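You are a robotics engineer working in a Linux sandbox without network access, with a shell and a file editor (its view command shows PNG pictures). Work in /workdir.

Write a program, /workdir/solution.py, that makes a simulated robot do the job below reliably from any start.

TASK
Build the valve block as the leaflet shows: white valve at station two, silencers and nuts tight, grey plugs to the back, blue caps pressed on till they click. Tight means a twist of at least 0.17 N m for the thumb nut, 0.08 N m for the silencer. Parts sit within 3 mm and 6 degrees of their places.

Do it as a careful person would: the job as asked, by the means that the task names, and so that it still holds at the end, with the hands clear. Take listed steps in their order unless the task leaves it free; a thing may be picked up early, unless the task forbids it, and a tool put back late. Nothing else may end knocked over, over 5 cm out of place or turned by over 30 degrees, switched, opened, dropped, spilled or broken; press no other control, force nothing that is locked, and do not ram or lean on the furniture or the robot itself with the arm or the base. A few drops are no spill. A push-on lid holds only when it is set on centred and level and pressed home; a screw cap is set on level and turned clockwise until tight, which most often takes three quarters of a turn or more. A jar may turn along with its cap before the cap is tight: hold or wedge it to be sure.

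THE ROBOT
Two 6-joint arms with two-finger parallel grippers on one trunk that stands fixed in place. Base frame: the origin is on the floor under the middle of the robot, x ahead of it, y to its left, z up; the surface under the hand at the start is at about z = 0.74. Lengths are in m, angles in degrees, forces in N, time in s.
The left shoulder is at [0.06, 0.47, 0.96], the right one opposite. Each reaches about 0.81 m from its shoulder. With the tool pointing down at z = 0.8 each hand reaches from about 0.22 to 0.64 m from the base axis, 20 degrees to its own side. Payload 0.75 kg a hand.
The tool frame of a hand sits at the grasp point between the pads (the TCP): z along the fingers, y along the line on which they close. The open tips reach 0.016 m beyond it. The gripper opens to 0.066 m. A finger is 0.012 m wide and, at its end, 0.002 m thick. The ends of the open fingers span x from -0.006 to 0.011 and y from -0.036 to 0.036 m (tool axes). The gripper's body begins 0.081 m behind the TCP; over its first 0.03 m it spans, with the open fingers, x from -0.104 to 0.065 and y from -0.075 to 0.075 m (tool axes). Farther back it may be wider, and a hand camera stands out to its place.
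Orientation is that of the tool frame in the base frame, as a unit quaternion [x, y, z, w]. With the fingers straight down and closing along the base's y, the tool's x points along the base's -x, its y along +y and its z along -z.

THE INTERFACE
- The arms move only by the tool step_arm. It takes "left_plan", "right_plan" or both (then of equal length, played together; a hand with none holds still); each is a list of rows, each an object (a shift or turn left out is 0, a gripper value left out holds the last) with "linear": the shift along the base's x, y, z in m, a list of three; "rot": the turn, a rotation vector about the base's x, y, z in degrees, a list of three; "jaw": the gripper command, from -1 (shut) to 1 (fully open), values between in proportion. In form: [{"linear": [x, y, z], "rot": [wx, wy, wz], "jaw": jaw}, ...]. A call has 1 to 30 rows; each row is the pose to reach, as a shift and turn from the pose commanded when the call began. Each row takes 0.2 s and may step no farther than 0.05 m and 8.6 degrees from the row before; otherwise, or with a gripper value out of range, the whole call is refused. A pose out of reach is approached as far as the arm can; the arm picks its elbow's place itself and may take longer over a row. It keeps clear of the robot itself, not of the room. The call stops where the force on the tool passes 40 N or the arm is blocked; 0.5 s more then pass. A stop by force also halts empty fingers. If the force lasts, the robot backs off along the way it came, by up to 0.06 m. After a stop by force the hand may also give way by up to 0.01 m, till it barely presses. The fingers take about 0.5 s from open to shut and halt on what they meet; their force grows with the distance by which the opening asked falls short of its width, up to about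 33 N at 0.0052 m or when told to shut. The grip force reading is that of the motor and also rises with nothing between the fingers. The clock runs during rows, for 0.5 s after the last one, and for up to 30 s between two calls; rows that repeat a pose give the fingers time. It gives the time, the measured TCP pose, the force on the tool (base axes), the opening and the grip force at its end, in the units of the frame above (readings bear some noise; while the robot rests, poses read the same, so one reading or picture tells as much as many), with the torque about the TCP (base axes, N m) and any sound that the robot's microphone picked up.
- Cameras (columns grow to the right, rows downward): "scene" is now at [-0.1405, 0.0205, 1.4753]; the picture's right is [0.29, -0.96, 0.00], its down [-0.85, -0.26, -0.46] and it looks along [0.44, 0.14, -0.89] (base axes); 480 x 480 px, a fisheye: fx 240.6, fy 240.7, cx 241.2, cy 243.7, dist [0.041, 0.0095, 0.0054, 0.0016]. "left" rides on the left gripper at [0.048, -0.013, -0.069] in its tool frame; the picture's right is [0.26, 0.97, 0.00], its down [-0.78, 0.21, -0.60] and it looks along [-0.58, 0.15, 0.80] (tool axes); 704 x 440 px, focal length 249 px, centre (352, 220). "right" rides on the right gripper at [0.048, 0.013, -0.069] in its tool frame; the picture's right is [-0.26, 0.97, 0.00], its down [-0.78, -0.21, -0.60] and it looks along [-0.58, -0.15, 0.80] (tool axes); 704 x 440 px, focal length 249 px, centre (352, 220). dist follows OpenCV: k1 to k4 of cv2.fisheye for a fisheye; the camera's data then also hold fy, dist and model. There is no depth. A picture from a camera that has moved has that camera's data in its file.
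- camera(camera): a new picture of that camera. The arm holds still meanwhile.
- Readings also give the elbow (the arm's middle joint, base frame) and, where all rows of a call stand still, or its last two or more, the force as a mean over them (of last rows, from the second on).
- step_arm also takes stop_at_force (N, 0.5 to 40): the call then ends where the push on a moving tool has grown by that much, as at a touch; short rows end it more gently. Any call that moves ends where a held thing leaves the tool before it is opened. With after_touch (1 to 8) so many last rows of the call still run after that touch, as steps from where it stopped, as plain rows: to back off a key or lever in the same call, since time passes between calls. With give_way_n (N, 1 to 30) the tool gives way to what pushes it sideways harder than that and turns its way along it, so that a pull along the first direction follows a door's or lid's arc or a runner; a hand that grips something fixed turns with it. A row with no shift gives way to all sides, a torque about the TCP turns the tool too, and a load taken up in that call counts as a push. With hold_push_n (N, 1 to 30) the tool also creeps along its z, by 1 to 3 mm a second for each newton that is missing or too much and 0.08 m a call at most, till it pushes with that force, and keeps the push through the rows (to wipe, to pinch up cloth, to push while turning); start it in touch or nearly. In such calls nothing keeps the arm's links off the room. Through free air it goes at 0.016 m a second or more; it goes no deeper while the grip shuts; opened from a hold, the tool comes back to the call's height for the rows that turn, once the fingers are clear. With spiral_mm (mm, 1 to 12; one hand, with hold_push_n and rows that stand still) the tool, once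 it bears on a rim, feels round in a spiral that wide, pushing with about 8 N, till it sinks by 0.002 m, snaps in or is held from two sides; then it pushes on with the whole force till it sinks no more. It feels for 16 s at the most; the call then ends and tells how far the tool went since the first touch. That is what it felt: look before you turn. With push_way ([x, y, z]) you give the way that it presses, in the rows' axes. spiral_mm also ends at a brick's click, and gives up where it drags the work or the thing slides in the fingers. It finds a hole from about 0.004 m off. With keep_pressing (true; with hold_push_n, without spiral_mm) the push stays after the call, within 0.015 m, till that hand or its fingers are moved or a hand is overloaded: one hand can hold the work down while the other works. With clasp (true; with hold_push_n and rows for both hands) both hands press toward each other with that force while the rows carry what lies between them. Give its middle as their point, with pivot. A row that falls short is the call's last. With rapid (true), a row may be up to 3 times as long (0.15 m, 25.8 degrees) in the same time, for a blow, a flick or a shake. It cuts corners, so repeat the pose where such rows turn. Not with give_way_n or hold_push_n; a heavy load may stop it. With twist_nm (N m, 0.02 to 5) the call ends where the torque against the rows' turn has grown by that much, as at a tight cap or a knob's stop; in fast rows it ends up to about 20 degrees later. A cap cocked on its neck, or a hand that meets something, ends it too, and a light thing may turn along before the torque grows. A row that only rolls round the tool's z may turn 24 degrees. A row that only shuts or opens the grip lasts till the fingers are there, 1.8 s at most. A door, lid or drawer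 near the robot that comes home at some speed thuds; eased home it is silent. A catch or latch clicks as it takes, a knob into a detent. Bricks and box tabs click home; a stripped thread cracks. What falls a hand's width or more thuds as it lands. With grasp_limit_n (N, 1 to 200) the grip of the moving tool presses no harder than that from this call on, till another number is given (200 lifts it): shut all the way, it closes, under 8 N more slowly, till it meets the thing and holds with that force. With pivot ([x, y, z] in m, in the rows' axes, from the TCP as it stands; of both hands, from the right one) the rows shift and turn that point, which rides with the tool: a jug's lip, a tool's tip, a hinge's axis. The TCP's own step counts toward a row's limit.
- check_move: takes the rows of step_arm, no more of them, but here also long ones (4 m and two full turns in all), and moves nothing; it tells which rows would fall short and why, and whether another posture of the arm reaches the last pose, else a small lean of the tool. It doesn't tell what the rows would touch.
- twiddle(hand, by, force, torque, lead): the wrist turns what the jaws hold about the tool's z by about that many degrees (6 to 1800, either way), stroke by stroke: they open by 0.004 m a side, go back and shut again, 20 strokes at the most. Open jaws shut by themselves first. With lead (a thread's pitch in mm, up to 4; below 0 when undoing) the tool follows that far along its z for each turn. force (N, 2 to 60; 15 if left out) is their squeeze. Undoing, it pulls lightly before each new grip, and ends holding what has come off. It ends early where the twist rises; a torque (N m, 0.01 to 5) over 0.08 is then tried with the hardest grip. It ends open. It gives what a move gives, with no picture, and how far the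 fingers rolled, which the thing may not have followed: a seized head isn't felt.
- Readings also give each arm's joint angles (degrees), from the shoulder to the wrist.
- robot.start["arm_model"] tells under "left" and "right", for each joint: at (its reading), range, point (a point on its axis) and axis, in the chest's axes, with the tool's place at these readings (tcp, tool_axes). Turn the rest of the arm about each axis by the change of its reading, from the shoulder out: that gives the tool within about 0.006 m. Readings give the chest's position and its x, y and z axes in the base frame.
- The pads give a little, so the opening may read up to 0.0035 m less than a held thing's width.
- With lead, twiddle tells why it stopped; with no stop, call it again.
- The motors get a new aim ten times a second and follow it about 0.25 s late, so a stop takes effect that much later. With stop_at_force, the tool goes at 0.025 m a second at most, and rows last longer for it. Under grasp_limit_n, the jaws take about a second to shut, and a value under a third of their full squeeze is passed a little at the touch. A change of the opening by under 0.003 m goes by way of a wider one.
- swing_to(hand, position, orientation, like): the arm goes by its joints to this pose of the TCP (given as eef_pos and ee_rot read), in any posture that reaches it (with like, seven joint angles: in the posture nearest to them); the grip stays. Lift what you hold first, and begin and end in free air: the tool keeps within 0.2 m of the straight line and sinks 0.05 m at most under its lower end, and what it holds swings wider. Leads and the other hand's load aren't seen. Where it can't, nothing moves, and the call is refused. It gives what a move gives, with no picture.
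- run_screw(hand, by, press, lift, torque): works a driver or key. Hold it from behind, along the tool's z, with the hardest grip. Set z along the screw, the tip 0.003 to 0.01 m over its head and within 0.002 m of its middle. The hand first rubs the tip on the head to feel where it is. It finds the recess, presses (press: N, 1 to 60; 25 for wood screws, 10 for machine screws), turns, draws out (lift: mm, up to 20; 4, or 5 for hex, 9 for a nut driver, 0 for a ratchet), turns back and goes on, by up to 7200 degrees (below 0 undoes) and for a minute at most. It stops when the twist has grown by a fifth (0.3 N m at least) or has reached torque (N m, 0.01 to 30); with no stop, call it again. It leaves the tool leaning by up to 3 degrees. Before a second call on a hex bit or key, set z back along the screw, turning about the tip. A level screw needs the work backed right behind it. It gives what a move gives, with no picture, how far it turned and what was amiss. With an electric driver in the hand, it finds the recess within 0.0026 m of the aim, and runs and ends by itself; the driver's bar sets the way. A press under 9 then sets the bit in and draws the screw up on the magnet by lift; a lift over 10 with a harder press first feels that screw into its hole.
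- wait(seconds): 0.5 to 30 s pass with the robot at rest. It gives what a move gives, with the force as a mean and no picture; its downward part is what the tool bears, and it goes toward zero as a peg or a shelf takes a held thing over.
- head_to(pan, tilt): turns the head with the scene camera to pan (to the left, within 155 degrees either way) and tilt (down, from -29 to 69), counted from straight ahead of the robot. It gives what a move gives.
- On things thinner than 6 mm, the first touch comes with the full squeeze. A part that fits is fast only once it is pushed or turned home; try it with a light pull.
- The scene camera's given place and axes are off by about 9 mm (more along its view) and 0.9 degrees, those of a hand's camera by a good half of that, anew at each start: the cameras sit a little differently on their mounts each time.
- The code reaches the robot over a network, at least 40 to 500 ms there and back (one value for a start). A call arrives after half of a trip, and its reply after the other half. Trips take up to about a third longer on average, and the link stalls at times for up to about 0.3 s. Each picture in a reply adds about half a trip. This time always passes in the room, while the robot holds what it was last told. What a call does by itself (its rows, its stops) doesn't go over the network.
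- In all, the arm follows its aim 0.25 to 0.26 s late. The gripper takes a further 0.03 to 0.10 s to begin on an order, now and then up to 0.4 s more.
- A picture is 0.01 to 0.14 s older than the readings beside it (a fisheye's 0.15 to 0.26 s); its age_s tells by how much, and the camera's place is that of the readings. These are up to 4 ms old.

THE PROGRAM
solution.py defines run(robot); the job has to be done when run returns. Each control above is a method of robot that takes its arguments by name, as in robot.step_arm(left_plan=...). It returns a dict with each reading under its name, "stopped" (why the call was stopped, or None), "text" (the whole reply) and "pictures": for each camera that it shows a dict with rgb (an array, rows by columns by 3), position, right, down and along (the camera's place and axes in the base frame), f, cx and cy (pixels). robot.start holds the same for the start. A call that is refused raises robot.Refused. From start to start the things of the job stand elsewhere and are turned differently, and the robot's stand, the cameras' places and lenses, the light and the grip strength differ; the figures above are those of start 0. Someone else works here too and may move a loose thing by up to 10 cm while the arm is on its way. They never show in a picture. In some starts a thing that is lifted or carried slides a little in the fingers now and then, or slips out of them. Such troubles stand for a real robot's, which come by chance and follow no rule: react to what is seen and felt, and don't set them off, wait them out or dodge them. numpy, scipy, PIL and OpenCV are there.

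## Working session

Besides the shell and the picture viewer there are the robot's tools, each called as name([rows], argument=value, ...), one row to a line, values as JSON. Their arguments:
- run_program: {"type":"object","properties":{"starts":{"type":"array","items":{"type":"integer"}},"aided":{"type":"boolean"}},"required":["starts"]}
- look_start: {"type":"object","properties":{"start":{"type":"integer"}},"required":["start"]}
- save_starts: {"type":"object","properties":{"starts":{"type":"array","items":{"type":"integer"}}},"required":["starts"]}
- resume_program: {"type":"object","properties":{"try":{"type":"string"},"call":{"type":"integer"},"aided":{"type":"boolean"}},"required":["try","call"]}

Start 0 reads:
clock: 0.0
left_eef_pos: [0.3577, 0.3096, 1.0656]
left_ee_rot: [0.0, 1.0, 0.003, -0.004]
left_contact_force: [0.3, 0.4, 1.1]
left_ft_torque: [0.03, -0.01, -0.03]
left_gripper_width: 0.066
left_grasp_force: 0.1
left_joint angles: [28.3, -3.6, 0.0, 93.2, -0.1, 91.1, 28.3]
left_elbow: [0.0959, 0.4507, 1.2629]
right_eef_pos: [0.3507, -0.0488, 1.0061]
right_ee_rot: [-0.001, 1.0, -0.006, -0.003]
right_contact_force: [0.6, 0.7, 1.4]
right_ft_torque: [0.0, -0.01, 0.01]
right_gripper_width: 0.066
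right_grasp_force: 0.0
right_joint angles: [55.4, 33.7, 0.0, 50.7, 0.0, 96.4, 55.3]
right_elbow: [0.1831, -0.2921, 1.1761]
chest position: [0.0001, -0.0, 0.9599]
chest axes: [[1.0, 0.0, 0.0], [0.0, 1.0, 0.0], [0.0, 0.0, 1.0]]
head pan, tilt: [17.2, 62.5]
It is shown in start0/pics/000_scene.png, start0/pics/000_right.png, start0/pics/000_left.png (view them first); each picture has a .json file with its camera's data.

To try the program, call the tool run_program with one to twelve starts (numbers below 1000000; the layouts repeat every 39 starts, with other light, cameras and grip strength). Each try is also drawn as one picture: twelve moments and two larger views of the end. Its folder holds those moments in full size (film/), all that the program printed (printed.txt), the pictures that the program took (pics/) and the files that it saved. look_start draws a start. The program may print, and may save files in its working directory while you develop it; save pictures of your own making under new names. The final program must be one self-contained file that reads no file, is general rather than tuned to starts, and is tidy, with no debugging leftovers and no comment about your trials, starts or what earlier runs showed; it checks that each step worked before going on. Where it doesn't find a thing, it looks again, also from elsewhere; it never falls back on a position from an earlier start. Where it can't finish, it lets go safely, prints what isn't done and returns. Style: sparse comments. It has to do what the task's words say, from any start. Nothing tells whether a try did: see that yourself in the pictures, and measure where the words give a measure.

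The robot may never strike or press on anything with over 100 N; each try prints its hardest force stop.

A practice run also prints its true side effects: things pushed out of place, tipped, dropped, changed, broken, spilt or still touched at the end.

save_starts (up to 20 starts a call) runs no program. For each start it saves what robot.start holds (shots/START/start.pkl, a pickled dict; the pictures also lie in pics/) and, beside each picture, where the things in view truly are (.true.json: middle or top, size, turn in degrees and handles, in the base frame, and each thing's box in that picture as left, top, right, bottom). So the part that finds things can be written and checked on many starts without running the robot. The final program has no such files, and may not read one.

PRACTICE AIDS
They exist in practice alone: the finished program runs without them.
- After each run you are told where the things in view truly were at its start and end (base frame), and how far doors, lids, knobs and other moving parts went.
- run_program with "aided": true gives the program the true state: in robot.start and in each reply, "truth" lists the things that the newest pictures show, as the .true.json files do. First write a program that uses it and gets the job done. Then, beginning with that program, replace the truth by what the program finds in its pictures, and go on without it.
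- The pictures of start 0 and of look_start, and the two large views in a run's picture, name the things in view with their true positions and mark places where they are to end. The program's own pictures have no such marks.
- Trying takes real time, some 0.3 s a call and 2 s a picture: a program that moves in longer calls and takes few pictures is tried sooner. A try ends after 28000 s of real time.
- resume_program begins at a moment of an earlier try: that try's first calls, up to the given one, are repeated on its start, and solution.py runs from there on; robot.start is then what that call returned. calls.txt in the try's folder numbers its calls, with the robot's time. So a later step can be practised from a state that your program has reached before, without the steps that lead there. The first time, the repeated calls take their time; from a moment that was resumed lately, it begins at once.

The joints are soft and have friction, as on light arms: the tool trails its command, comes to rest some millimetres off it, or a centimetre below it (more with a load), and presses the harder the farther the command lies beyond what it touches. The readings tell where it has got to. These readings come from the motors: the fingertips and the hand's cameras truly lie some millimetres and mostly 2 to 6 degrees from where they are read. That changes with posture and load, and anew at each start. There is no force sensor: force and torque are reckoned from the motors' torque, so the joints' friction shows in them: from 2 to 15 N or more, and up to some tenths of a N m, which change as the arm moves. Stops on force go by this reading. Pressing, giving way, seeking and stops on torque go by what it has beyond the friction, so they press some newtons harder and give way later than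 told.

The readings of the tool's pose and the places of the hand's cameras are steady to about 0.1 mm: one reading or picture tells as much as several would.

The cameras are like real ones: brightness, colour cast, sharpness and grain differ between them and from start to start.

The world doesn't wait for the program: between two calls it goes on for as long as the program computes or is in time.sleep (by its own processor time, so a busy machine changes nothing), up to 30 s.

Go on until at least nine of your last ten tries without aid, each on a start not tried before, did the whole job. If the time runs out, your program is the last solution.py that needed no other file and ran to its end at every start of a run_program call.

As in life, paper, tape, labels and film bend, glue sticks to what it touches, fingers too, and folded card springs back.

```bash
cd /workdir; ls -laR . | head -50; cat start0/pics/*.json; nproc; free -g; python3 -c "import cv2, numpy, scipy; print(cv2.__version__, numpy.__version__, scipy.__version__)"
```

```text
.:
total 16
drwxr-xr-x  4 agent agent 4096 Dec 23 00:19 .
drwxr-xr-x 22 root  root  4096 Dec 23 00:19 ..
drwxr-xr-x  2 agent agent 4096 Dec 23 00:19 pics
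drwxr-xr-x  3 agent agent 4096 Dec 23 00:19 start0

./pics:
total 8
drwxr-xr-x 2 agent agent 4096 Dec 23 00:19 .
drwxr-xr-x 4 agent agent 4096 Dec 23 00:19 ..

./start0:
total 12
drwxr-xr-x 3 agent agent 4096 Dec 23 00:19 .
drwxr-xr-x 4 agent agent 4096 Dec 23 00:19 ..
drwxr-xr-x 2 agent agent 4096 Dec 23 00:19 pics

./start0/pics:
total 1264
drwxr-xr-x 2 agent agent   4096 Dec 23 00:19 .
drwxr-xr-x 3 agent agent   4096 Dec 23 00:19 ..
-rw-r--r-- 1 agent agent    198 Jan  1  1970 000_left.json
-rw-r--r-- 1 agent agent 478940 Jan  1  1970 000_left.png
-rw-r--r-- 1 agent agent    199 Jan  1  1970 000_right.json
-rw-r--r-- 1 agent agent 468056 Jan  1  1970 000_right.png
-rw-r--r-- 1 agent agent    269 Jan  1  1970 000_scene.json
-rw-r--r-- 1 agent agent 322390 Jan  1  1970 000_scene.png
{"position": [0.3105, 0.2965, 1.1354], "right": [-0.2554, 0.9668, 0.0082], "down": [0.7803, 0.2011, 0.5921], "along": [0.5708, 0.1577, -0.8058], "f": 249.0, "cx": 352.0, "cy": 220.0, "age_s": 0.036}{"position": [0.3035, -0.0353, 1.0759], "right": [0.2547, 0.967, -0.0123], "down": [0.7801, -0.198, 0.5935], "along": [0.5715, -0.1607, -0.8048], "f": 249.0, "cx": 352.0, "cy": 220.0, "age_s": 0.041}{"position": [-0.1405, 0.0205, 1.4753], "right": [0.295, -0.9555, 0.0], "down": [-0.8479, -0.2618, -0.461], "along": [0.4405, 0.136, -0.8874], "f": 240.6, "cx": 241.2, "cy": 243.7, "fy": 240.7, "dist": [0.041, 0.0095, 0.0054, 0.0016], "model": "fisheye", "age_s": 0.25}2
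               total        used        free      shared  buff/cache   available
Mem:               3           0           3           0           0           3
Swap:              0           0           0
4.12.0 2.3.5 1.16.1
```

View /workdir/start0/pics/000_scene.png

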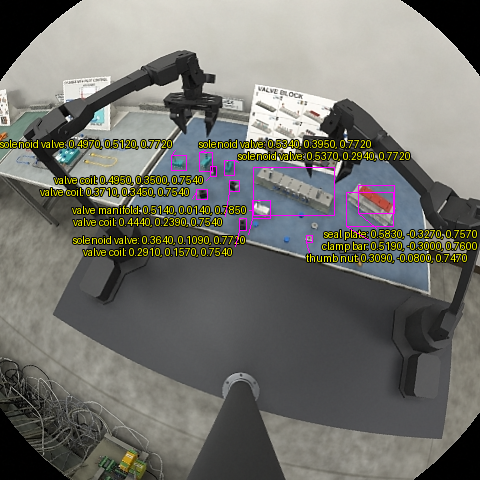

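View /workdir/start0/pics/000_right.png

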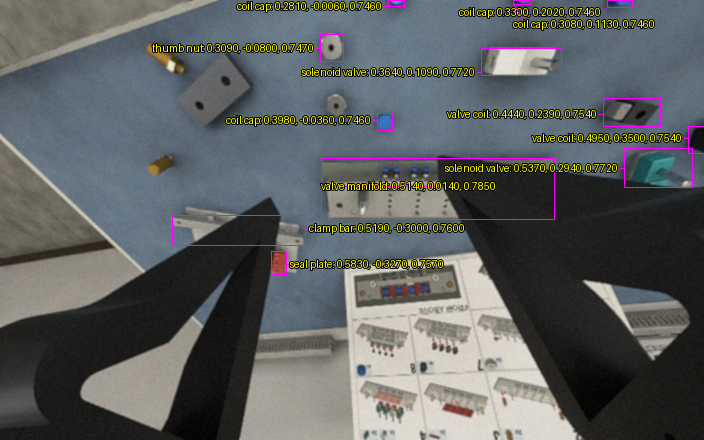

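View /workdir/start0/pics/000_left.png

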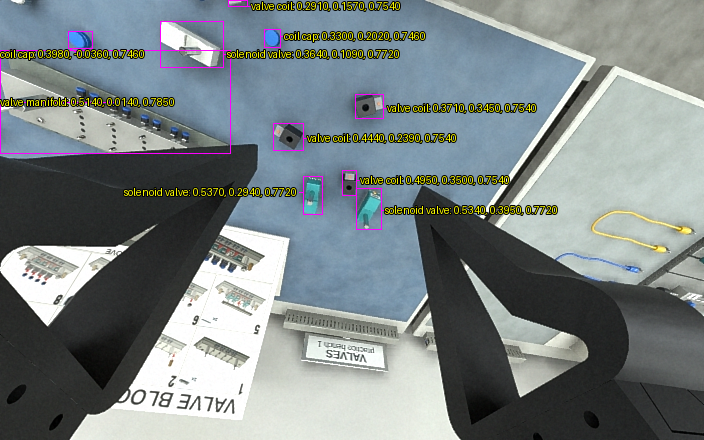

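save_starts(starts=[0,1,2,3,4,5,6,7,8,9,10,11,12,13,14,15,16,17,18,19])

```text
shots/0: start.pkl, pics/000_scene.true.json, pics/000_right.true.json, pics/000_left.true.json
shots/1: start.pkl, pics/000_scene.true.json, pics/000_right.true.json, pics/000_left.true.json
shots/2: start.pkl, pics/000_scene.true.json, pics/000_right.true.json, pics/000_left.true.json
shots/3: start.pkl, pics/000_scene.true.json, pics/000_right.true.json, pics/000_left.true.json
shots/4: start.pkl, pics/000_scene.true.json, pics/000_right.true.json, pics/000_left.true.json
shots/5: start.pkl, pics/000_scene.true.json, pics/000_right.true.json, pics/000_left.true.json
shots/6: start.pkl, pics/000_scene.true.json, pics/000_right.true.json, pics/000_left.true.json
shots/7: start.pkl, pics/000_scene.true.json, pics/000_right.true.json, pics/000_left.true.json
shots/8: start.pkl, pics/000_scene.true.json, pics/000_right.true.json, pics/000_left.true.json
shots/9: start.pkl, pics/000_scene.true.json, pics/000_right.true.json, pics/000_left.true.json
shots/10: start.pkl, pics/000_scene.true.json, pics/000_right.true.json, pics/000_left.true.json
shots/11: start.pkl, pics/000_scene.true.json, pics/000_right.true.json, pics/000_left.true.json
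shots/12: start.pkl, pics/000_scene.true.json, pics/000_right.true.json, pics/000_left.true.json
shots/13: start.pkl, pics/000_scene.true.json, pics/000_right.true.json, pics/000_left.true.json
shots/14: start.pkl, pics/000_scene.true.json, pics/000_right.true.json, pics/000_left.true.json
shots/15: start.pkl, pics/000_scene.true.json, pics/000_right.true.json, pics/000_left.true.json
shots/16: start.pkl, pics/000_scene.true.json, pics/000_right.true.json, pics/000_left.true.json
shots/17: start.pkl, pics/000_scene.true.json, pics/000_right.true.json, pics/000_left.true.json
shots/18: start.pkl, pics/000_scene.true.json, pics/000_right.true.json, pics/000_left.true.json
shots/19: start.pkl, pics/000_scene.true.json, pics/000_right.true.json, pics/000_left.true.json
```

```bash
cd /workdir; ls shots/0/pics; python3 -c "
import json,pickle
for c in ['scene','right','left']:
    d=json.load(open(f'shots/0/pics/000_{c}.true.json'))
    print(c, type(d))
    for t in (d if isinstance(d,list) else d.get('things',d)): print(t)
s=pickle.load(open('shots/0/start.pkl','rb'))
for k,v in s.items():
    if k=='pictures':
        for c,p in v.items(): print(c,{a:(b if a!='rgb' else b.shape) for a,b in p.items()})
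    else: print(k,v)
"
```

```text
000_left.json
000_left.png
000_left.true.json
000_right.json
000_right.png
000_right.true.json
000_scene.json
000_scene.png
000_scene.true.json
scene <class 'dict'>
{'name': 'valve manifold', 'centre': [0.514, 0.014, 0.785], 'size': [0.316, 0.1, 0.091], 'yaw': -101.0, 'tilt': 0, 'foot_top_z': [0.74, 0.831], 'box': [253, 167, 334, 215]}
{'name': 'seal plate', 'centre': [0.583, -0.327, 0.757], 'size': [0.152, 0.056, 0.004], 'yaw': -113.0, 'tilt': 0, 'foot_top_z': [0.755, 0.759], 'box': [358, 185, 394, 213]}
{'name': 'clamp bar', 'centre': [0.519, -0.3, 0.76], 'size': [0.216, 0.016, 0.01], 'yaw': -113.0, 'tilt': 0, 'foot_top_z': [0.755, 0.765], 'box': [346, 192, 393, 226]}
{'name': 'solenoid valve', 'centre': [0.537, 0.294, 0.772], 'size': [0.022, 0.056, 0.065], 'yaw': 94.0, 'tilt': 0, 'foot_top_z': [0.74, 0.805], 'box': [224, 160, 234, 175]}
{'name': 'valve coil', 'centre': [0.495, 0.35, 0.754], 'size': [0.022, 0.037, 0.028], 'yaw': 102.0, 'tilt': 0, 'foot_top_z': [0.74, 0.768], 'box': [210, 166, 216, 176]}
{'name': 'solenoid valve', 'centre': [0.364, 0.109, 0.772], 'size': [0.022, 0.056, 0.065], 'yaw': -13.0, 'tilt': 0, 'foot_top_z': [0.74, 0.805], 'box': [252, 200, 270, 218]}
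{'name': 'valve coil', 'centre': [0.444, 0.239, 0.754], 'size': [0.022, 0.037, 0.028], 'yaw': 161.0, 'tilt': 0, 'foot_top_z': [0.74, 0.768], 'box': [229, 180, 239, 191]}
{'name': 'solenoid valve', 'centre': [0.534, 0.395, 0.772], 'size': [0.022, 0.056, 0.065], 'yaw': -98.0, 'tilt': 0, 'foot_top_z': [0.74, 0.805], 'box': [199, 152, 212, 171]}
{'name': 'valve coil', 'centre': [0.371, 0.345, 0.754], 'size': [0.022, 0.037, 0.028], 'yaw': 30.0, 'tilt': 0, 'foot_top_z': [0.74, 0.768], 'box': [196, 189, 207, 199]}
{'name': 'solenoid valve', 'centre': [0.497, 0.512, 0.772], 'size': [0.022, 0.056, 0.065], 'yaw': 0.0, 'tilt': 0, 'foot_top_z': [0.74, 0.805], 'box': [171, 155, 186, 170]}
{'name': 'valve coil', 'centre': [0.291, 0.157, 0.754], 'size': [0.022, 0.037, 0.028], 'yaw': -68.0, 'tilt': 0, 'foot_top_z': [0.74, 0.768], 'box': [239, 218, 246, 230]}
{'name': 'coil cap', 'centre': [0.33, 0.202, 0.746], 'size': [0.018, 0.018, 0.012], 'yaw': -66.0, 'tilt': 0, 'foot_top_z': [0.74, 0.752]}
{'name': 'coil cap', 'centre': [0.308, 0.113, 0.746], 'size': [0.018, 0.018, 0.012], 'yaw': 161.0, 'tilt': 0, 'foot_top_z': [0.74, 0.752]}
{'name': 'coil cap', 'centre': [0.281, -0.006, 0.746], 'size': [0.018, 0.018, 0.012], 'yaw': -160.0, 'tilt': 0, 'foot_top_z': [0.74, 0.752]}
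{'name': 'coil cap', 'centre': [0.398, -0.036, 0.746], 'size': [0.018, 0.018, 0.012], 'yaw': -162.0, 'tilt': 0, 'foot_top_z': [0.74, 0.752]}
{'name': 'thumb nut', 'centre': [0.309, -0.08, 0.747], 'size': [0.024, 0.024, 0.014], 'yaw': -165.0, 'tilt': 0, 'foot_top_z': [0.74, 0.754], 'box': [306, 235, 312, 242]}
right <class 'dict'>
{'name': 'valve manifold', 'centre': [0.514, 0.014, 0.785], 'size': [0.316, 0.1, 0.091], 'yaw': -101.0, 'tilt': 0, 'foot_top_z': [0.74, 0.831], 'box': [321, 158, 554, 219]}
{'name': 'seal plate', 'centre': [0.583, -0.327, 0.757], 'size': [0.152, 0.056, 0.004], 'yaw': -113.0, 'tilt': 0, 'foot_top_z': [0.755, 0.759], 'box': [271, 251, 286, 274]}
{'name': 'clamp bar', 'centre': [0.519, -0.3, 0.76], 'size': [0.216, 0.016, 0.01], 'yaw': -113.0, 'tilt': 0, 'foot_top_z': [0.755, 0.765], 'box': [172, 215, 305, 245]}
{'name': 'solenoid valve', 'centre': [0.537, 0.294, 0.772], 'size': [0.022, 0.056, 0.065], 'yaw': 94.0, 'tilt': 0, 'foot_top_z': [0.74, 0.805], 'box': [624, 148, 692, 187]}
{'name': 'valve coil', 'centre': [0.495, 0.35, 0.754], 'size': [0.022, 0.037, 0.028], 'yaw': 102.0, 'tilt': 0, 'foot_top_z': [0.74, 0.768], 'box': [688, 126, 704, 153]}
{'name': 'solenoid valve', 'centre': [0.364, 0.109, 0.772], 'size': [0.022, 0.056, 0.065], 'yaw': -13.0, 'tilt': 0, 'foot_top_z': [0.74, 0.805], 'box': [481, 48, 561, 75]}
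{'name': 'valve coil', 'centre': [0.444, 0.239, 0.754], 'size': [0.022, 0.037, 0.028], 'yaw': 161.0, 'tilt': 0, 'foot_top_z': [0.74, 0.768], 'box': [603, 98, 660, 126]}
{'name': 'solenoid valve', 'centre': [0.534, 0.395, 0.772], 'size': [0.022, 0.056, 0.065], 'yaw': -98.0, 'tilt': 0, 'foot_top_z': [0.74, 0.805]}
{'name': 'valve coil', 'centre': [0.371, 0.345, 0.754], 'size': [0.022, 0.037, 0.028], 'yaw': 30.0, 'tilt': 0, 'foot_top_z': [0.74, 0.768]}
{'name': 'solenoid valve', 'centre': [0.497, 0.512, 0.772], 'size': [0.022, 0.056, 0.065], 'yaw': 0.0, 'tilt': 0, 'foot_top_z': [0.74, 0.805]}
{'name': 'valve coil', 'centre': [0.291, 0.157, 0.754], 'size': [0.022, 0.037, 0.028], 'yaw': -68.0, 'tilt': 0, 'foot_top_z': [0.74, 0.768]}
{'name': 'coil cap', 'centre': [0.33, 0.202, 0.746], 'size': [0.018, 0.018, 0.012], 'yaw': -66.0, 'tilt': 0, 'foot_top_z': [0.74, 0.752], 'box': [607, 0, 632, 7]}
{'name': 'coil cap', 'centre': [0.308, 0.113, 0.746], 'size': [0.018, 0.018, 0.012], 'yaw': 161.0, 'tilt': 0, 'foot_top_z': [0.74, 0.752], 'box': [513, 0, 531, 4]}
{'name': 'coil cap', 'centre': [0.281, -0.006, 0.746], 'size': [0.018, 0.018, 0.012], 'yaw': -160.0, 'tilt': 0, 'foot_top_z': [0.74, 0.752], 'box': [388, 0, 404, 6]}
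{'name': 'coil cap', 'centre': [0.398, -0.036, 0.746], 'size': [0.018, 0.018, 0.012], 'yaw': -162.0, 'tilt': 0, 'foot_top_z': [0.74, 0.752], 'box': [377, 113, 392, 130]}
{'name': 'thumb nut', 'centre': [0.309, -0.08, 0.747], 'size': [0.024, 0.024, 0.014], 'yaw': -165.0, 'tilt': 0, 'foot_top_z': [0.74, 0.754], 'box': [320, 34, 343, 61]}
left <class 'dict'>
{'name': 'valve manifold', 'centre': [0.514, 0.014, 0.785], 'size': [0.316, 0.1, 0.091], 'yaw': -101.0, 'tilt': 0, 'foot_top_z': [0.74, 0.831], 'box': [0, 50, 230, 153]}
{'name': 'seal plate', 'centre': [0.583, -0.327, 0.757], 'size': [0.152, 0.056, 0.004], 'yaw': -113.0, 'tilt': 0, 'foot_top_z': [0.755, 0.759]}
{'name': 'clamp bar', 'centre': [0.519, -0.3, 0.76], 'size': [0.216, 0.016, 0.01], 'yaw': -113.0, 'tilt': 0, 'foot_top_z': [0.755, 0.765]}
{'name': 'solenoid valve', 'centre': [0.537, 0.294, 0.772], 'size': [0.022, 0.056, 0.065], 'yaw': 94.0, 'tilt': 0, 'foot_top_z': [0.74, 0.805], 'box': [303, 176, 322, 214]}
{'name': 'valve coil', 'centre': [0.495, 0.35, 0.754], 'size': [0.022, 0.037, 0.028], 'yaw': 102.0, 'tilt': 0, 'foot_top_z': [0.74, 0.768], 'box': [342, 170, 356, 195]}
{'name': 'solenoid valve', 'centre': [0.364, 0.109, 0.772], 'size': [0.022, 0.056, 0.065], 'yaw': -13.0, 'tilt': 0, 'foot_top_z': [0.74, 0.805], 'box': [160, 21, 223, 67]}
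{'name': 'valve coil', 'centre': [0.444, 0.239, 0.754], 'size': [0.022, 0.037, 0.028], 'yaw': 161.0, 'tilt': 0, 'foot_top_z': [0.74, 0.768], 'box': [273, 123, 303, 150]}
{'name': 'solenoid valve', 'centre': [0.534, 0.395, 0.772], 'size': [0.022, 0.056, 0.065], 'yaw': -98.0, 'tilt': 0, 'foot_top_z': [0.74, 0.805], 'box': [356, 188, 381, 229]}
{'name': 'valve coil', 'centre': [0.371, 0.345, 0.754], 'size': [0.022, 0.037, 0.028], 'yaw': 30.0, 'tilt': 0, 'foot_top_z': [0.74, 0.768], 'box': [355, 94, 383, 118]}
{'name': 'solenoid valve', 'centre': [0.497, 0.512, 0.772], 'size': [0.022, 0.056, 0.065], 'yaw': 0.0, 'tilt': 0, 'foot_top_z': [0.74, 0.805]}
{'name': 'valve coil', 'centre': [0.291, 0.157, 0.754], 'size': [0.022, 0.037, 0.028], 'yaw': -68.0, 'tilt': 0, 'foot_top_z': [0.74, 0.768], 'box': [228, 0, 247, 6]}
{'name': 'coil cap', 'centre': [0.33, 0.202, 0.746], 'size': [0.018, 0.018, 0.012], 'yaw': -66.0, 'tilt': 0, 'foot_top_z': [0.74, 0.752], 'box': [264, 29, 280, 47]}
{'name': 'coil cap', 'centre': [0.308, 0.113, 0.746], 'size': [0.018, 0.018, 0.012], 'yaw': 161.0, 'tilt': 0, 'foot_top_z': [0.74, 0.752]}
{'name': 'coil cap', 'centre': [0.281, -0.006, 0.746], 'size': [0.018, 0.018, 0.012], 'yaw': -160.0, 'tilt': 0, 'foot_top_z': [0.74, 0.752]}
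{'name': 'coil cap', 'centre': [0.398, -0.036, 0.746], 'size': [0.018, 0.018, 0.012], 'yaw': -162.0, 'tilt': 0, 'foot_top_z': [0.74, 0.752], 'box': [68, 31, 92, 48]}
{'name': 'thumb nut', 'centre': [0.309, -0.08, 0.747], 'size': [0.024, 0.024, 0.014], 'yaw': -165.0, 'tilt': 0, 'foot_top_z': [0.74, 0.754]}
stopped None
text clock: 0.0
left_eef_pos: [0.3577, 0.3096, 1.0656]
left_ee_rot: [0.0, 1.0, 0.003, -0.004]
left_contact_force: [0.3, 0.4, 1.1]
left_ft_torque: [0.03, -0.01, -0.03]
left_gripper_width: 0.066
left_grasp_force: 0.1
left_joint angles: [28.3, -3.6, 0.0, 93.2, -0.1, 91.1, 28.3]
left_elbow: [0.0959, 0.4507, 1.2629]
right_eef_pos: [0.3507, -0.0488, 1.0061]
right_ee_rot: [-0.001, 1.0, -0.006, -0.003]
right_contact_force: [0.6, 0.7, 1.4]
right_ft_torque: [0.0, -0.01, 0.01]
right_gripper_width: 0.066
right_grasp_force: 0.0
right_joint angles: [55.4, 33.7, 0.0, 50.7, 0.0, 96.4, 55.3]
right_elbow: [0.1831, -0.2921, 1.1761]
chest position: [0.0001, -0.0, 0.9599]
chest axes: [[1.0, 0.0, 0.0], [0.0, 1.0, 0.0], [0.0, 0.0, 1.0]]
head pan, tilt: [17.2, 62.5]
clock 0.0
left_eef_pos [0.3577, 0.3096, 1.0656]
left_ee_rot [0.0, 1.0, 0.003, -0.004]
left_contact_force [0.3, 0.4, 1.1]
left_ft_torque [0.03, -0.01, -0.03]
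left_gripper_width 0.066
left_grasp_force 0.1
left_joint angles [28.3, -3.6, 0.0, 93.2, -0.1, 91.1, 28.3]
left_elbow [0.0959, 0.4507, 1.2629]
right_eef_pos [0.3507, -0.0488, 1.0061]
right_ee_rot [-0.001, 1.0, -0.006, -0.003]
right_contact_force [0.6, 0.7, 1.4]
right_ft_torque [0.0, -0.01, 0.01]
right_gripper_width 0.066
right_grasp_force 0.0
right_joint angles [55.4, 33.7, 0.0, 50.7, 0.0, 96.4, 55.3]
right_elbow [0.1831, -0.2921, 1.1761]
chest position [0.0001, -0.0, 0.9599]
chest axes [[1.0, 0.0, 0.0], [0.0, 1.0, 0.0], [0.0, 0.0, 1.0]]
head pan, tilt [17.2, 62.5]
scene {'position': array([-0.1405,  0.0205,  1.4753]), 'right': array([ 0.295 , -0.9555,  0.    ]), 'down': array([-0.8479, -0.2618, -0.461 ]), 'along': array([ 0.4405,  0.136 , -0.8874]), 'f': 240.6, 'cx': 241.2, 'cy': 243.7, 'fy': 240.7, 'dist': array([0.041 , 0.0095, 0.0054, 0.0016]), 'model': 'fisheye', 'age_s': 0.25, 'rgb': (480, 480, 3)}
right {'position': array([ 0.3035, -0.0353,  1.0759]), 'right': array([ 0.2547,  0.967 , -0.0123]), 'down': array([ 0.7801, -0.198 ,  0.5935]), 'along': array([ 0.5715, -0.1607, -0.8048]), 'f': 249.0, 'cx': 352.0, 'cy': 220.0, 'age_s': 0.041, 'rgb': (440, 704, 3)}
left {'position': array([0.3105, 0.2965, 1.1354]), 'right': array([-0.2554,  0.9668,  0.0082]), 'down': array([0.7803, 0.2011, 0.5921]), 'along': array([ 0.5708,  0.1577, -0.8058]), 'f': 249.0, 'cx': 352.0, 'cy': 220.0, 'age_s': 0.036, 'rgb': (440, 704, 3)}
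arm_model {'left': {'at': [28.35, -3.64, 0.0, 93.2, -0.06, 91.07, 28.25], 'range': [[-175.0, 175.0], [-104.0, 70.0], [0.0, 0.0], [2.0, 178.0], [-175.0, 175.0], [-105.0, 126.0], [-175.0, 175.0]], 'point': [[0.06, 0.47, -0.048], [0.06, 0.47, 0.0], [0.06, 0.47, 0.0], [0.0955, 0.4508, 0.3032], [0.2716, 0.3559, 0.3047], [0.3596, 0.3084, 0.3055], [0.3586, 0.309, 0.2007]], 'axis': [[0.0, 0.0, -1.0], [0.4748, 0.8801, 0.0], [0.0, 0.0, 0.0], [0.4748, 0.8801, 0.0], [-0.88, 0.4748, -0.0076], [0.4748, 0.8801, 0.001], [0.0093, -0.0061, 0.9999]], 'slides': [False, False, False, False, False, False, False], 'tcp': [0.3578, 0.3096, 0.1057], 'tool_axes': [[-1.0, 0.0008, 0.0085], [0.0009, 1.0, 0.0061], [-0.0085, 0.0061, -0.9999]]}, 'right': {'at': [55.39, 33.72, 0.0, 50.66, 0.03, 96.43, 55.29], 'range': [[-175.0, 175.0], [-104.0, 70.0], [0.0, 0.0], [2.0, 178.0], [-175.0, 175.0], [-105.0, 126.0], [-175.0, 175.0]], 'point': [[0.06, -0.47, -0.0481], [0.06, -0.47, 0.0], [0.06, -0.47, 0.0], [0.1827, -0.2922, 0.2165], [0.2958, -0.1283, 0.236], [0.3523, -0.0464, 0.2458], [0.3514, -0.0476, 0.1411]], 'axis': [[0.0, 0.0, 1.0], [-0.8231, 0.568, 0.0], [0.0, 0.0, 0.0], [-0.8231, 0.568, 0.0], [0.5652, 0.8191, 0.0979], [-0.8231, 0.5679, 0.0005], [-0.0085, -0.0114, -0.9999]], 'slides': [False, False, False, False, False, False, False], 'tcp': [0.3507, -0.0487, 0.0461], 'tool_axes': [[-1.0, -0.001, 0.0077], [-0.0011, 0.9999, -0.0114], [-0.0077, -0.0114, -0.9999]]}}
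```

```bash
cd /workdir; cat shots/0/pics/000_scene.true.json | head -c 600; echo; python3 -c "
import json
d=json.load(open('shots/0/pics/000_scene.true.json')); print(d.keys()); print({k:v for k,v in d.items() if k!='things'})
import pickle,cv2,numpy as np
ims=[]
for i in range(6):
    s=pickle.load(open(f'shots/{i}/start.pkl','rb'))
    im=s['pictures']['scene']['rgb'][40:330,20:480]
    ims.append(cv2.resize(im,None,fx=1.5,fy=1.5,interpolation=cv2.INTER_CUBIC))
    print(i,s['head pan, tilt'],s['left_eef_pos'],s['right_eef_pos'])
cv2.imwrite('/tmp/a.png',np.vstack([np.hstack(ims[i:i+2]) for i in (0,2,4)])[:,:,::-1])
"
```

```text
{"time_s": 0.0, "things": [{"name": "valve manifold", "centre": [0.514, 0.014, 0.785], "size": [0.316, 0.1, 0.091], "yaw": -101.0, "tilt": 0, "foot_top_z": [0.74, 0.831], "box": [253, 167, 334, 215]}, {"name": "seal plate", "centre": [0.583, -0.327, 0.757], "size": [0.152, 0.056, 0.004], "yaw": -113.0, "tilt": 0, "foot_top_z": [0.755, 0.759], "box": [358, 185, 394, 213]}, {"name": "clamp bar", "centre": [0.519, -0.3, 0.76], "size": [0.216, 0.016, 0.01], "yaw": -113.0, "tilt": 0, "foot_top_z": [0.755, 0.765], "box": [346, 192, 393, 226]}, {"name": "solenoid valve", "centre": [0.537, 0.294, 0.77
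dict_keys(['time_s', 'things'])
{'time_s': 0.0}
0 [17.2, 62.5] [0.3577, 0.3096, 1.0656] [0.3507, -0.0488, 1.0061]
1 [-3.3, 33.5] [0.3187, 0.1543, 1.0185] [0.3722, -0.1908, 0.9833]
2 [-6.5, 50.3] [0.3262, 0.1383, 1.0492] [0.3193, -0.1531, 1.0348]
3 [14.0, 34.3] [0.3542, 0.2218, 1.0355] [0.3456, -0.0755, 1.0231]
4 [-24.0, 46.0] [0.3319, 0.1247, 1.0183] [0.3145, -0.1625, 1.0373]
5 [5.5, 42.4] [0.3779, 0.1794, 1.0043] [0.3957, -0.1343, 0.9607]
```

View /tmp/a.png

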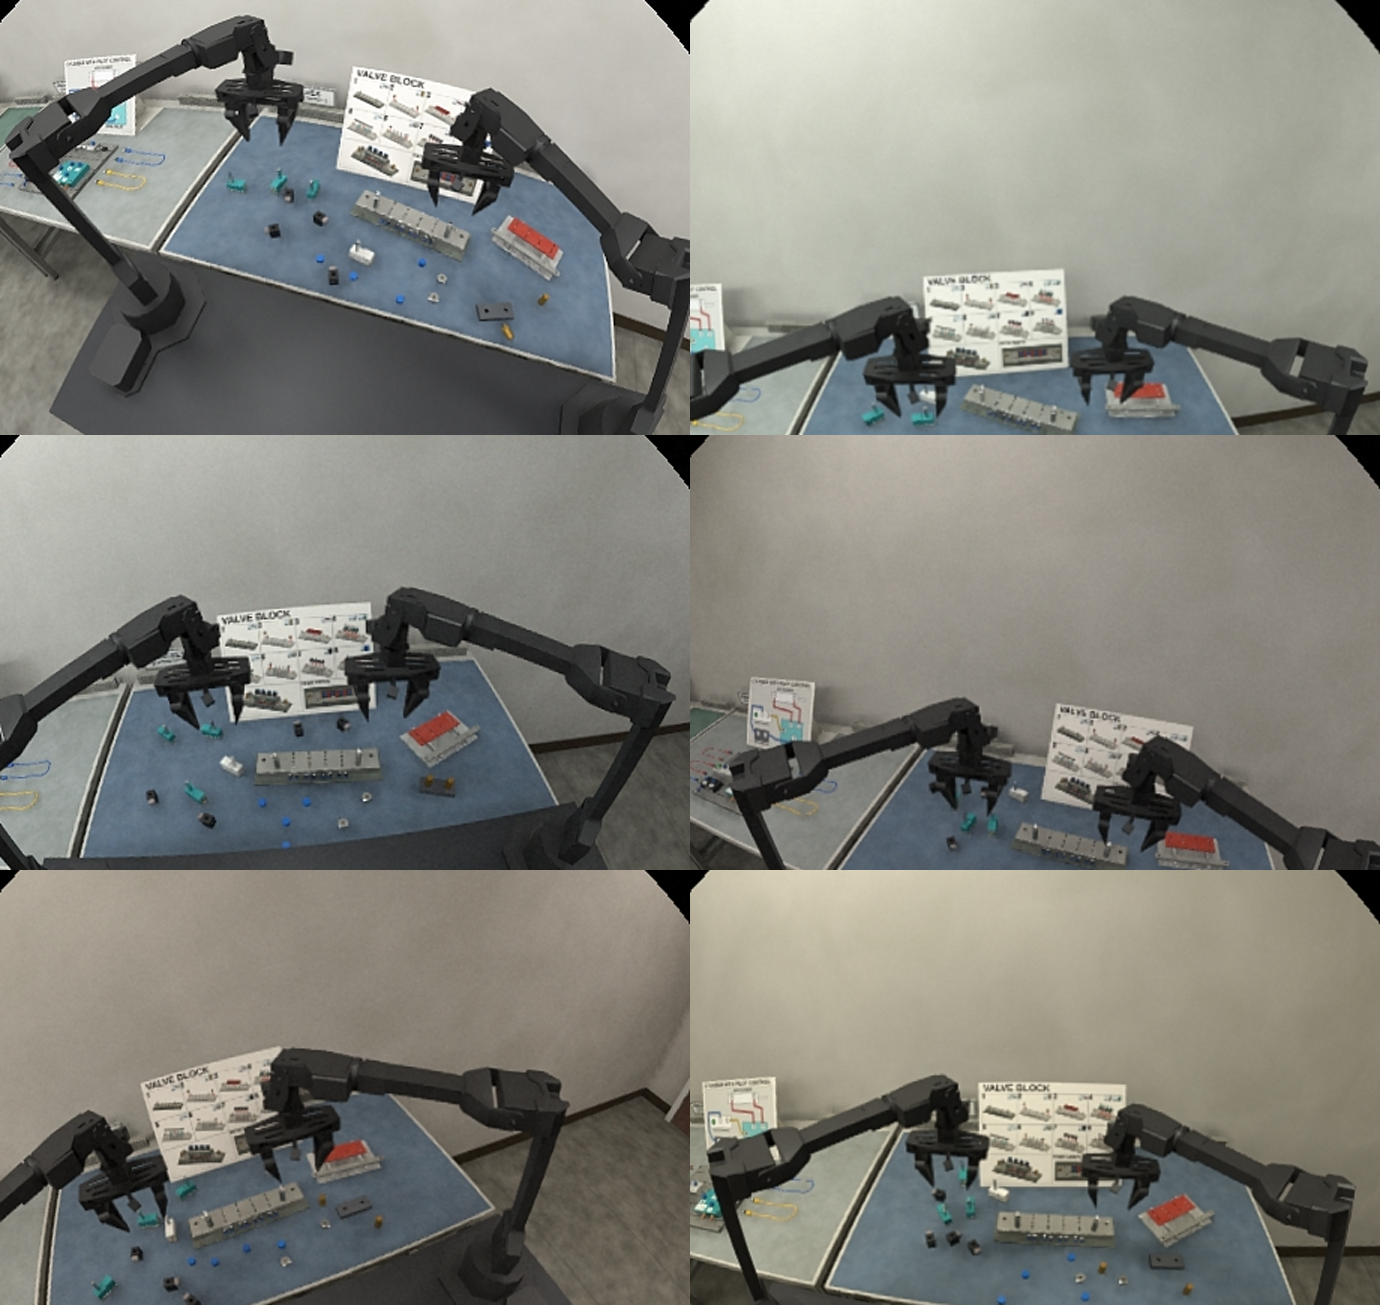

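save_starts(starts=[20,21,22,23,24,25,26,27,28,29,30,31,32,33,34,35,36,37,38])

```text
shots/20: start.pkl, pics/000_scene.true.json, pics/000_right.true.json, pics/000_left.true.json
shots/21: start.pkl, pics/000_scene.true.json, pics/000_right.true.json, pics/000_left.true.json
shots/22: start.pkl, pics/000_scene.true.json, pics/000_right.true.json, pics/000_left.true.json
shots/23: start.pkl, pics/000_scene.true.json, pics/000_right.true.json, pics/000_left.true.json
shots/24: start.pkl, pics/000_scene.true.json, pics/000_right.true.json, pics/000_left.true.json
shots/25: start.pkl, pics/000_scene.true.json, pics/000_right.true.json, pics/000_left.true.json
shots/26: start.pkl, pics/000_scene.true.json, pics/000_right.true.json, pics/000_left.true.json
shots/27: start.pkl, pics/000_scene.true.json, pics/000_right.true.json, pics/000_left.true.json
shots/28: start.pkl, pics/000_scene.true.json, pics/000_right.true.json, pics/000_left.true.json
shots/29: start.pkl, pics/000_scene.true.json, pics/000_right.true.json, pics/000_left.true.json
shots/30: start.pkl, pics/000_scene.true.json, pics/000_right.true.json, pics/000_left.true.json
shots/31: start.pkl, pics/000_scene.true.json, pics/000_right.true.json, pics/000_left.true.json
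shots/32: start.pkl, pics/000_scene.true.json, pics/000_right.true.json, pics/000_left.true.json
shots/33: start.pkl, pics/000_scene.true.json, pics/000_right.true.json, pics/000_left.true.json
shots/34: start.pkl, pics/000_scene.true.json, pics/000_right.true.json, pics/000_left.true.json
shots/35: start.pkl, pics/000_scene.true.json, pics/000_right.true.json, pics/000_left.true.json
shots/36: start.pkl, pics/000_scene.true.json, pics/000_right.true.json, pics/000_left.true.json
shots/37: start.pkl, pics/000_scene.true.json, pics/000_right.true.json, pics/000_left.true.json
shots/38: start.pkl, pics/000_scene.true.json, pics/000_right.true.json, pics/000_left.true.json
```

```bash
cd /workdir; cat > /tmp/stats.py <<'E'
import json,pickle,numpy as np,collections
import cv2
allt=collections.defaultdict(list)
for i in range(39):
    seen={}
    for c in ['scene','right','left']:
        for t in json.load(open(f'shots/{i}/pics/000_{c}.true.json'))['things']:
            seen[(t['name'],tuple(t['centre']))]=t
    for t in seen.values(): allt[t['name']].append((i,t))
for n,l in allt.items():
    C=np.array([t['centre'] for i,t in l]); Y=np.array([t['yaw'] for i,t in l])
    print(n,len(l),C.min(0),C.max(0),'yaw',Y.min(),Y.max(),set(tuple(t['size']) for i,t in l),set(t['tilt'] for i,t in l),set(tuple(t['foot_top_z']) for i,t in l), set(k for i,t in l for k in t))
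im=np.full((700,1400,3),255,np.uint8)
col={'valve manifold':(0,0,0),'seal plate':(0,0,255),'clamp bar':(128,128,128),'solenoid valve':(160,160,0),'valve coil':(0,128,0),'coil cap':(255,0,0),'thumb nut':(255,0,255)}
for n,l in allt.items():
    for i,t in l:
        x,y=t['centre'][:2]
        cv2.circle(im,(int(700-y*1000),int(850-x*1000)),4,col.get(n,(0,160,255)),-1)
for x in np.arange(.2,.85,.1): cv2.line(im,(0,int(850-x*1000)),(1400,int(850-x*1000)),(200,200,200)); cv2.putText(im,'%.1f'%x,(0,int(850-x*1000)),0,.5,(0,0,0))
for y in np.arange(-.6,.65,.1): cv2.line(im,(int(700-y*1000),0),(int(700-y*1000),700),(200,200,200)); cv2.putText(im,'%.1f'%y,(int(700-y*1000),690),0,.5,(0,0,0))
cv2.imwrite('/tmp/a.png',im)
E
python3 /tmp/stats.py; pip list 2>/dev/null | head -50; which gcc g++ cc
```

```text
valve manifold 39 [ 0.41  -0.2    0.785] [0.584 0.07  0.785] yaw -112.0 91.0 {(0.316, 0.1, 0.091)} {0} {(0.74, 0.831)} {'centre', 'foot_top_z', 'box', 'name', 'yaw', 'tilt', 'size'}
seal plate 39 [ 0.492 -0.481  0.757] [ 0.681 -0.245  0.757] yaw -113.0 -59.0 {(0.152, 0.056, 0.004)} {0} {(0.755, 0.759)} {'centre', 'foot_top_z', 'box', 'name', 'yaw', 'tilt', 'size'}
clamp bar 39 [ 0.422 -0.491  0.76 ] [ 0.611 -0.249  0.76 ] yaw -113.0 -59.0 {(0.216, 0.016, 0.01)} {0} {(0.755, 0.765)} {'centre', 'foot_top_z', 'box', 'name', 'yaw', 'tilt', 'size'}
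solenoid valve 156 [ 0.284 -0.011  0.772] [0.802 0.52  0.772] yaw -178.0 176.0 {(0.022, 0.056, 0.065)} {0} {(0.74, 0.805)} {'centre', 'foot_top_z', 'box', 'name', 'yaw', 'tilt', 'size'}
valve coil 156 [ 0.277 -0.158  0.754] [0.721 0.58  0.754] yaw -177.0 178.0 {(0.022, 0.037, 0.028)} {0} {(0.74, 0.768)} {'centre', 'foot_top_z', 'box', 'name', 'yaw', 'tilt', 'size'}
coil cap 138 [ 0.245 -0.277  0.746] [0.477 0.319 0.746] yaw -178.0 177.0 {(0.018, 0.018, 0.012)} {0} {(0.74, 0.752)} {'centre', 'foot_top_z', 'box', 'name', 'yaw', 'tilt', 'size'}
thumb nut 37 [ 0.291 -0.294  0.747] [0.459 0.02  0.747] yaw -171.0 175.0 {(0.024, 0.024, 0.014)} {0} {(0.74, 0.754)} {'centre', 'foot_top_z', 'box', 'name', 'yaw', 'tilt', 'size'}
silencer 16 [ 0.289 -0.446  0.748] [ 0.444 -0.075  0.766] yaw -172.0 173.0 {(0.02, 0.017, 0.038)} {0, 91} {(0.735, 0.761), (0.739, 0.757), (0.74, 0.778), (0.747, 0.785)} {'centre', 'foot_top_z', 'box', 'name', 'yaw', 'tilt', 'size'}
ribbed rest 1 [ 0.467 -0.345  0.747] [ 0.467 -0.345  0.747] yaw -90.0 -90.0 {(0.19, 0.124, 0.015)} {0} {(0.74, 0.755)} {'centre', 'foot_top_z', 'name', 'yaw', 'tilt', 'size'}
silencer holder 1 [ 0.262 -0.274  0.747] [ 0.262 -0.274  0.747] yaw -114.0 -114.0 {(0.09, 0.04, 0.014)} {0} {(0.74, 0.754)} {'centre', 'foot_top_z', 'name', 'yaw', 'tilt', 'size'}
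leaflet 1 [ 0.697 -0.132  0.873] [ 0.697 -0.132  0.873] yaw -87.0 -87.0 {(0.42, 0.193, 0.265)} {0} {(0.74, 1.005)} {'centre', 'foot_top_z', 'box', 'name', 'yaw', 'tilt', 'size'}which: no gcc in (/usr/local/sbin:/usr/local/bin:/usr/sbin:/usr/bin:/sbin:/bin)
which: no g++ in (/usr/local/sbin:/usr/local/bin:/usr/sbin:/usr/bin:/sbin:/bin)
which: no cc in (/usr/local/sbin:/usr/local/bin:/usr/sbin:/usr/bin:/sbin:/bin)
```

View /tmp/a.png

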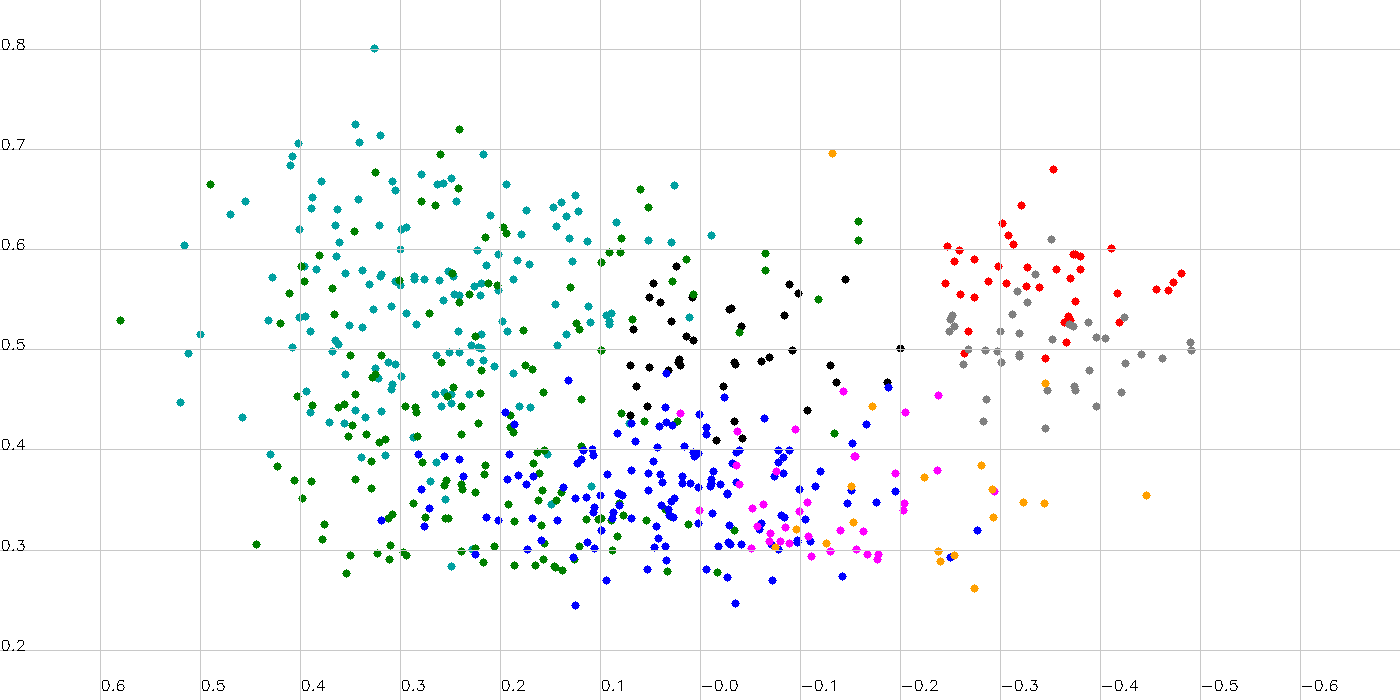

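run_program(starts=[0], aided=true)

```text
start 0: the program ran to its end; ended at 37 s after 33 calls; force stops 0; side effects: none; picture: runs/003_start0/film.png
truly, at the start (base frame, m): valve manifold middle [0.514, 0.014, 0.785], turned -101.0 degrees; seal plate middle [0.583, -0.327, 0.757], turned -113.0 degrees; clamp bar middle [0.519, -0.3, 0.76], turned -113.0 degrees; solenoid valve middle [0.537, 0.294, 0.772], turned 94.0 degrees; valve coil middle [0.495, 0.35, 0.754], turned 102.0 degrees; solenoid valve middle [0.364, 0.109, 0.772], turned -13.0 degrees; valve coil middle [0.444, 0.239, 0.754], turned 161.0 degrees; solenoid valve middle [0.534, 0.395, 0.772], turned -98.0 degrees; valve coil middle [0.371, 0.345, 0.754], turned 30.0 degrees; solenoid valve middle [0.497, 0.512, 0.772], turned 0.0 degrees; valve coil middle [0.291, 0.157, 0.754], turned -68.0 degrees; coil cap middle [0.33, 0.202, 0.746], turned -66.0 degrees; coil cap middle [0.308, 0.113, 0.746], turned 161.0 degrees; coil cap middle [0.281, -0.006, 0.746], turned -160.0 degrees; coil cap middle [0.398, -0.036, 0.746], turned -162.0 degrees; thumb nut middle [0.309, -0.08, 0.747], turned -165.0 degrees
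truly, at the end (base frame, m): valve manifold middle [0.514, 0.014, 0.785], turned -101.0 degrees; seal plate middle [0.583, -0.327, 0.757], turned -113.0 degrees; clamp bar middle [0.519, -0.3, 0.76], turned -113.0 degrees; solenoid valve middle [0.537, 0.294, 0.772], turned 94.0 degrees; valve coil middle [0.495, 0.35, 0.754], turned 102.0 degrees; solenoid valve middle [0.364, 0.109, 0.772], turned -13.0 degrees; valve coil middle [0.444, 0.239, 0.754], turned 161.0 degrees; solenoid valve middle [0.534, 0.395, 0.772], turned -98.0 degrees; valve coil middle [0.371, 0.345, 0.754], turned 30.0 degrees; solenoid valve middle [0.497, 0.512, 0.772], turned 0.0 degrees; valve coil middle [0.291, 0.157, 0.754], turned -68.0 degrees; silencer middle [0.277, -0.268, 0.748], turned 130.0 degrees; silencer middle [0.386, -0.353, 0.759], turned 155.0 degrees; silencer holder middle [0.32, -0.233, 0.747], turned -70.0 degrees
0.395, 0.772], 'size': [0.022, 0.056, 0.065], 'yaw': -98.0, 'tilt': 0, 'foot_top_z': [0.74, 0.805]}, {'name': 'valve coil', 'centre': [0.371, 0.345, 0.754], 'size': [0.022, 0.037, 0.028], 'yaw': 30.0, 'tilt': 0, 'foot_top_z': [0.74, 0.768]}, {'name': 'solenoid valve', 'centre': [0.497, 0.512, 0.772], 'size': [0.022, 0.056, 0.065], 'yaw': 0.0, 'tilt': 0, 'foot_top_z': [0.74, 0.805]}, {'name': 'valve coil', 'centre': [0.291, 0.157, 0.754], 'size': [0.022, 0.037, 0.028], 'yaw': -68.0, 'tilt': 0, 'foot_top_z': [0.74, 0.768]}, {'name': 'coil cap', 'centre': [0.33, 0.202, 0.746], 'size': [0.018, 0.018, 0.012], 'yaw': -66.0, 'tilt': 0, 'foot_top_z': [0.74, 0.752]}, {'name': 'coil cap', 'centre': [0.398, -0.036, 0.746], 'size': [0.018, 0.018, 0.012], 'yaw': -162.0, 'tilt': 0, 'foot_top_z': [0.74, 0.752]}, {'name': 'thumb nut', 'centre': [0.309, -0.08, 0.747], 'size':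 [0.024, 0.024, 0.014], 'yaw': -165.0, 'tilt': 0, 'foot_top_z': [0.74, 0.754]}, {'name': 'silencer', 'centre': [0.277, -0.268, 0.748], 'size': [0.02, 0.017, 0.038], 'yaw': 130.0, 'tilt': 91, 'foot_top_z': [0.739, 0.757]}, {'name': 'thumb nut', 'centre': [0.366, -0.09, 0.747], 'size': [0.024, 0.024, 0.014], 'yaw': 173.0, 'tilt': 0, 'foot_top_z': [0.74, 0.754]}]
right [ 0.33 -0.07  0.79] err [-105.2  -78.3   15.1] [ 0.8  -6.65 -0.  ] None [-2.9, -6.5, 0.9] [] 24.4 0.94
right [ 0.35 -0.5   1.  ] err [-108.   -69.3   12.9] [ 1.38 -6.65  0.23] None [-5.3, 3.7, -5.8] [] 27.8 1.62
left [0.35 0.14 0.84] err [-5.2  9.7  1.3] [ 0.57  0.23 -0.  ] None [-6.7, 7.9, 1.3] [] 30.1 2.12
left [0.52 0.34 0.84] err [-8.1 -1.6  1.6] [ 0.11 -0.   -0.11] None [-12.1, 4.2, -0.2] [] 32.4 1.09
left [0.3 0.6 1. ] err [ 0.8 -3.2 -6.7] [-1.15  1.15 -0.23] None [0.2, 0.4, -6.3] [] 35.3 1.37
clock: 36.6
left_eef_pos: [0.2999, 0.598, 0.9947]
left_ee_rot: [0.001, 1.0, -0.01, -0.01]
left_contact_force: [0.9, -0.9, -6.7]
left_ft_torque: [0.18, -0.25, 0.02]
left_gripper_width: 0.066
left_grasp_force: 0.0
left_joint angles: [-28.4, -13.9, 0.0, 117.6, 0.5, 77.8, -28.6]
left_elbow: [0.047, 0.4629, 1.2659]
right_eef_pos: [0.2428, -0.5716, 1.015]
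right_ee_rot: [0.0, 0.998, 0.011, 0.059]
right_contact_force: [-2.6, 1.5, -2.4]
right_ft_torque: [-0.1, -0.09, -0.05]
right_gripper_width: 0.066
right_grasp_force: 0.0
right_joint angles: [-33.7, -31.6, 0.0, 128.0, 4.9, 78.7, -34.4]
right_elbow: [-0.029, -0.4109, 1.2471]
chest position: [0.0001, -0.0, 0.9599]
chest axes: [[1.0, 0.0, 0.0], [0.0, 1.0, 0.0], [0.0, 0.0, 1.0]]
head pan, tilt: [0.0, 50.1]
```

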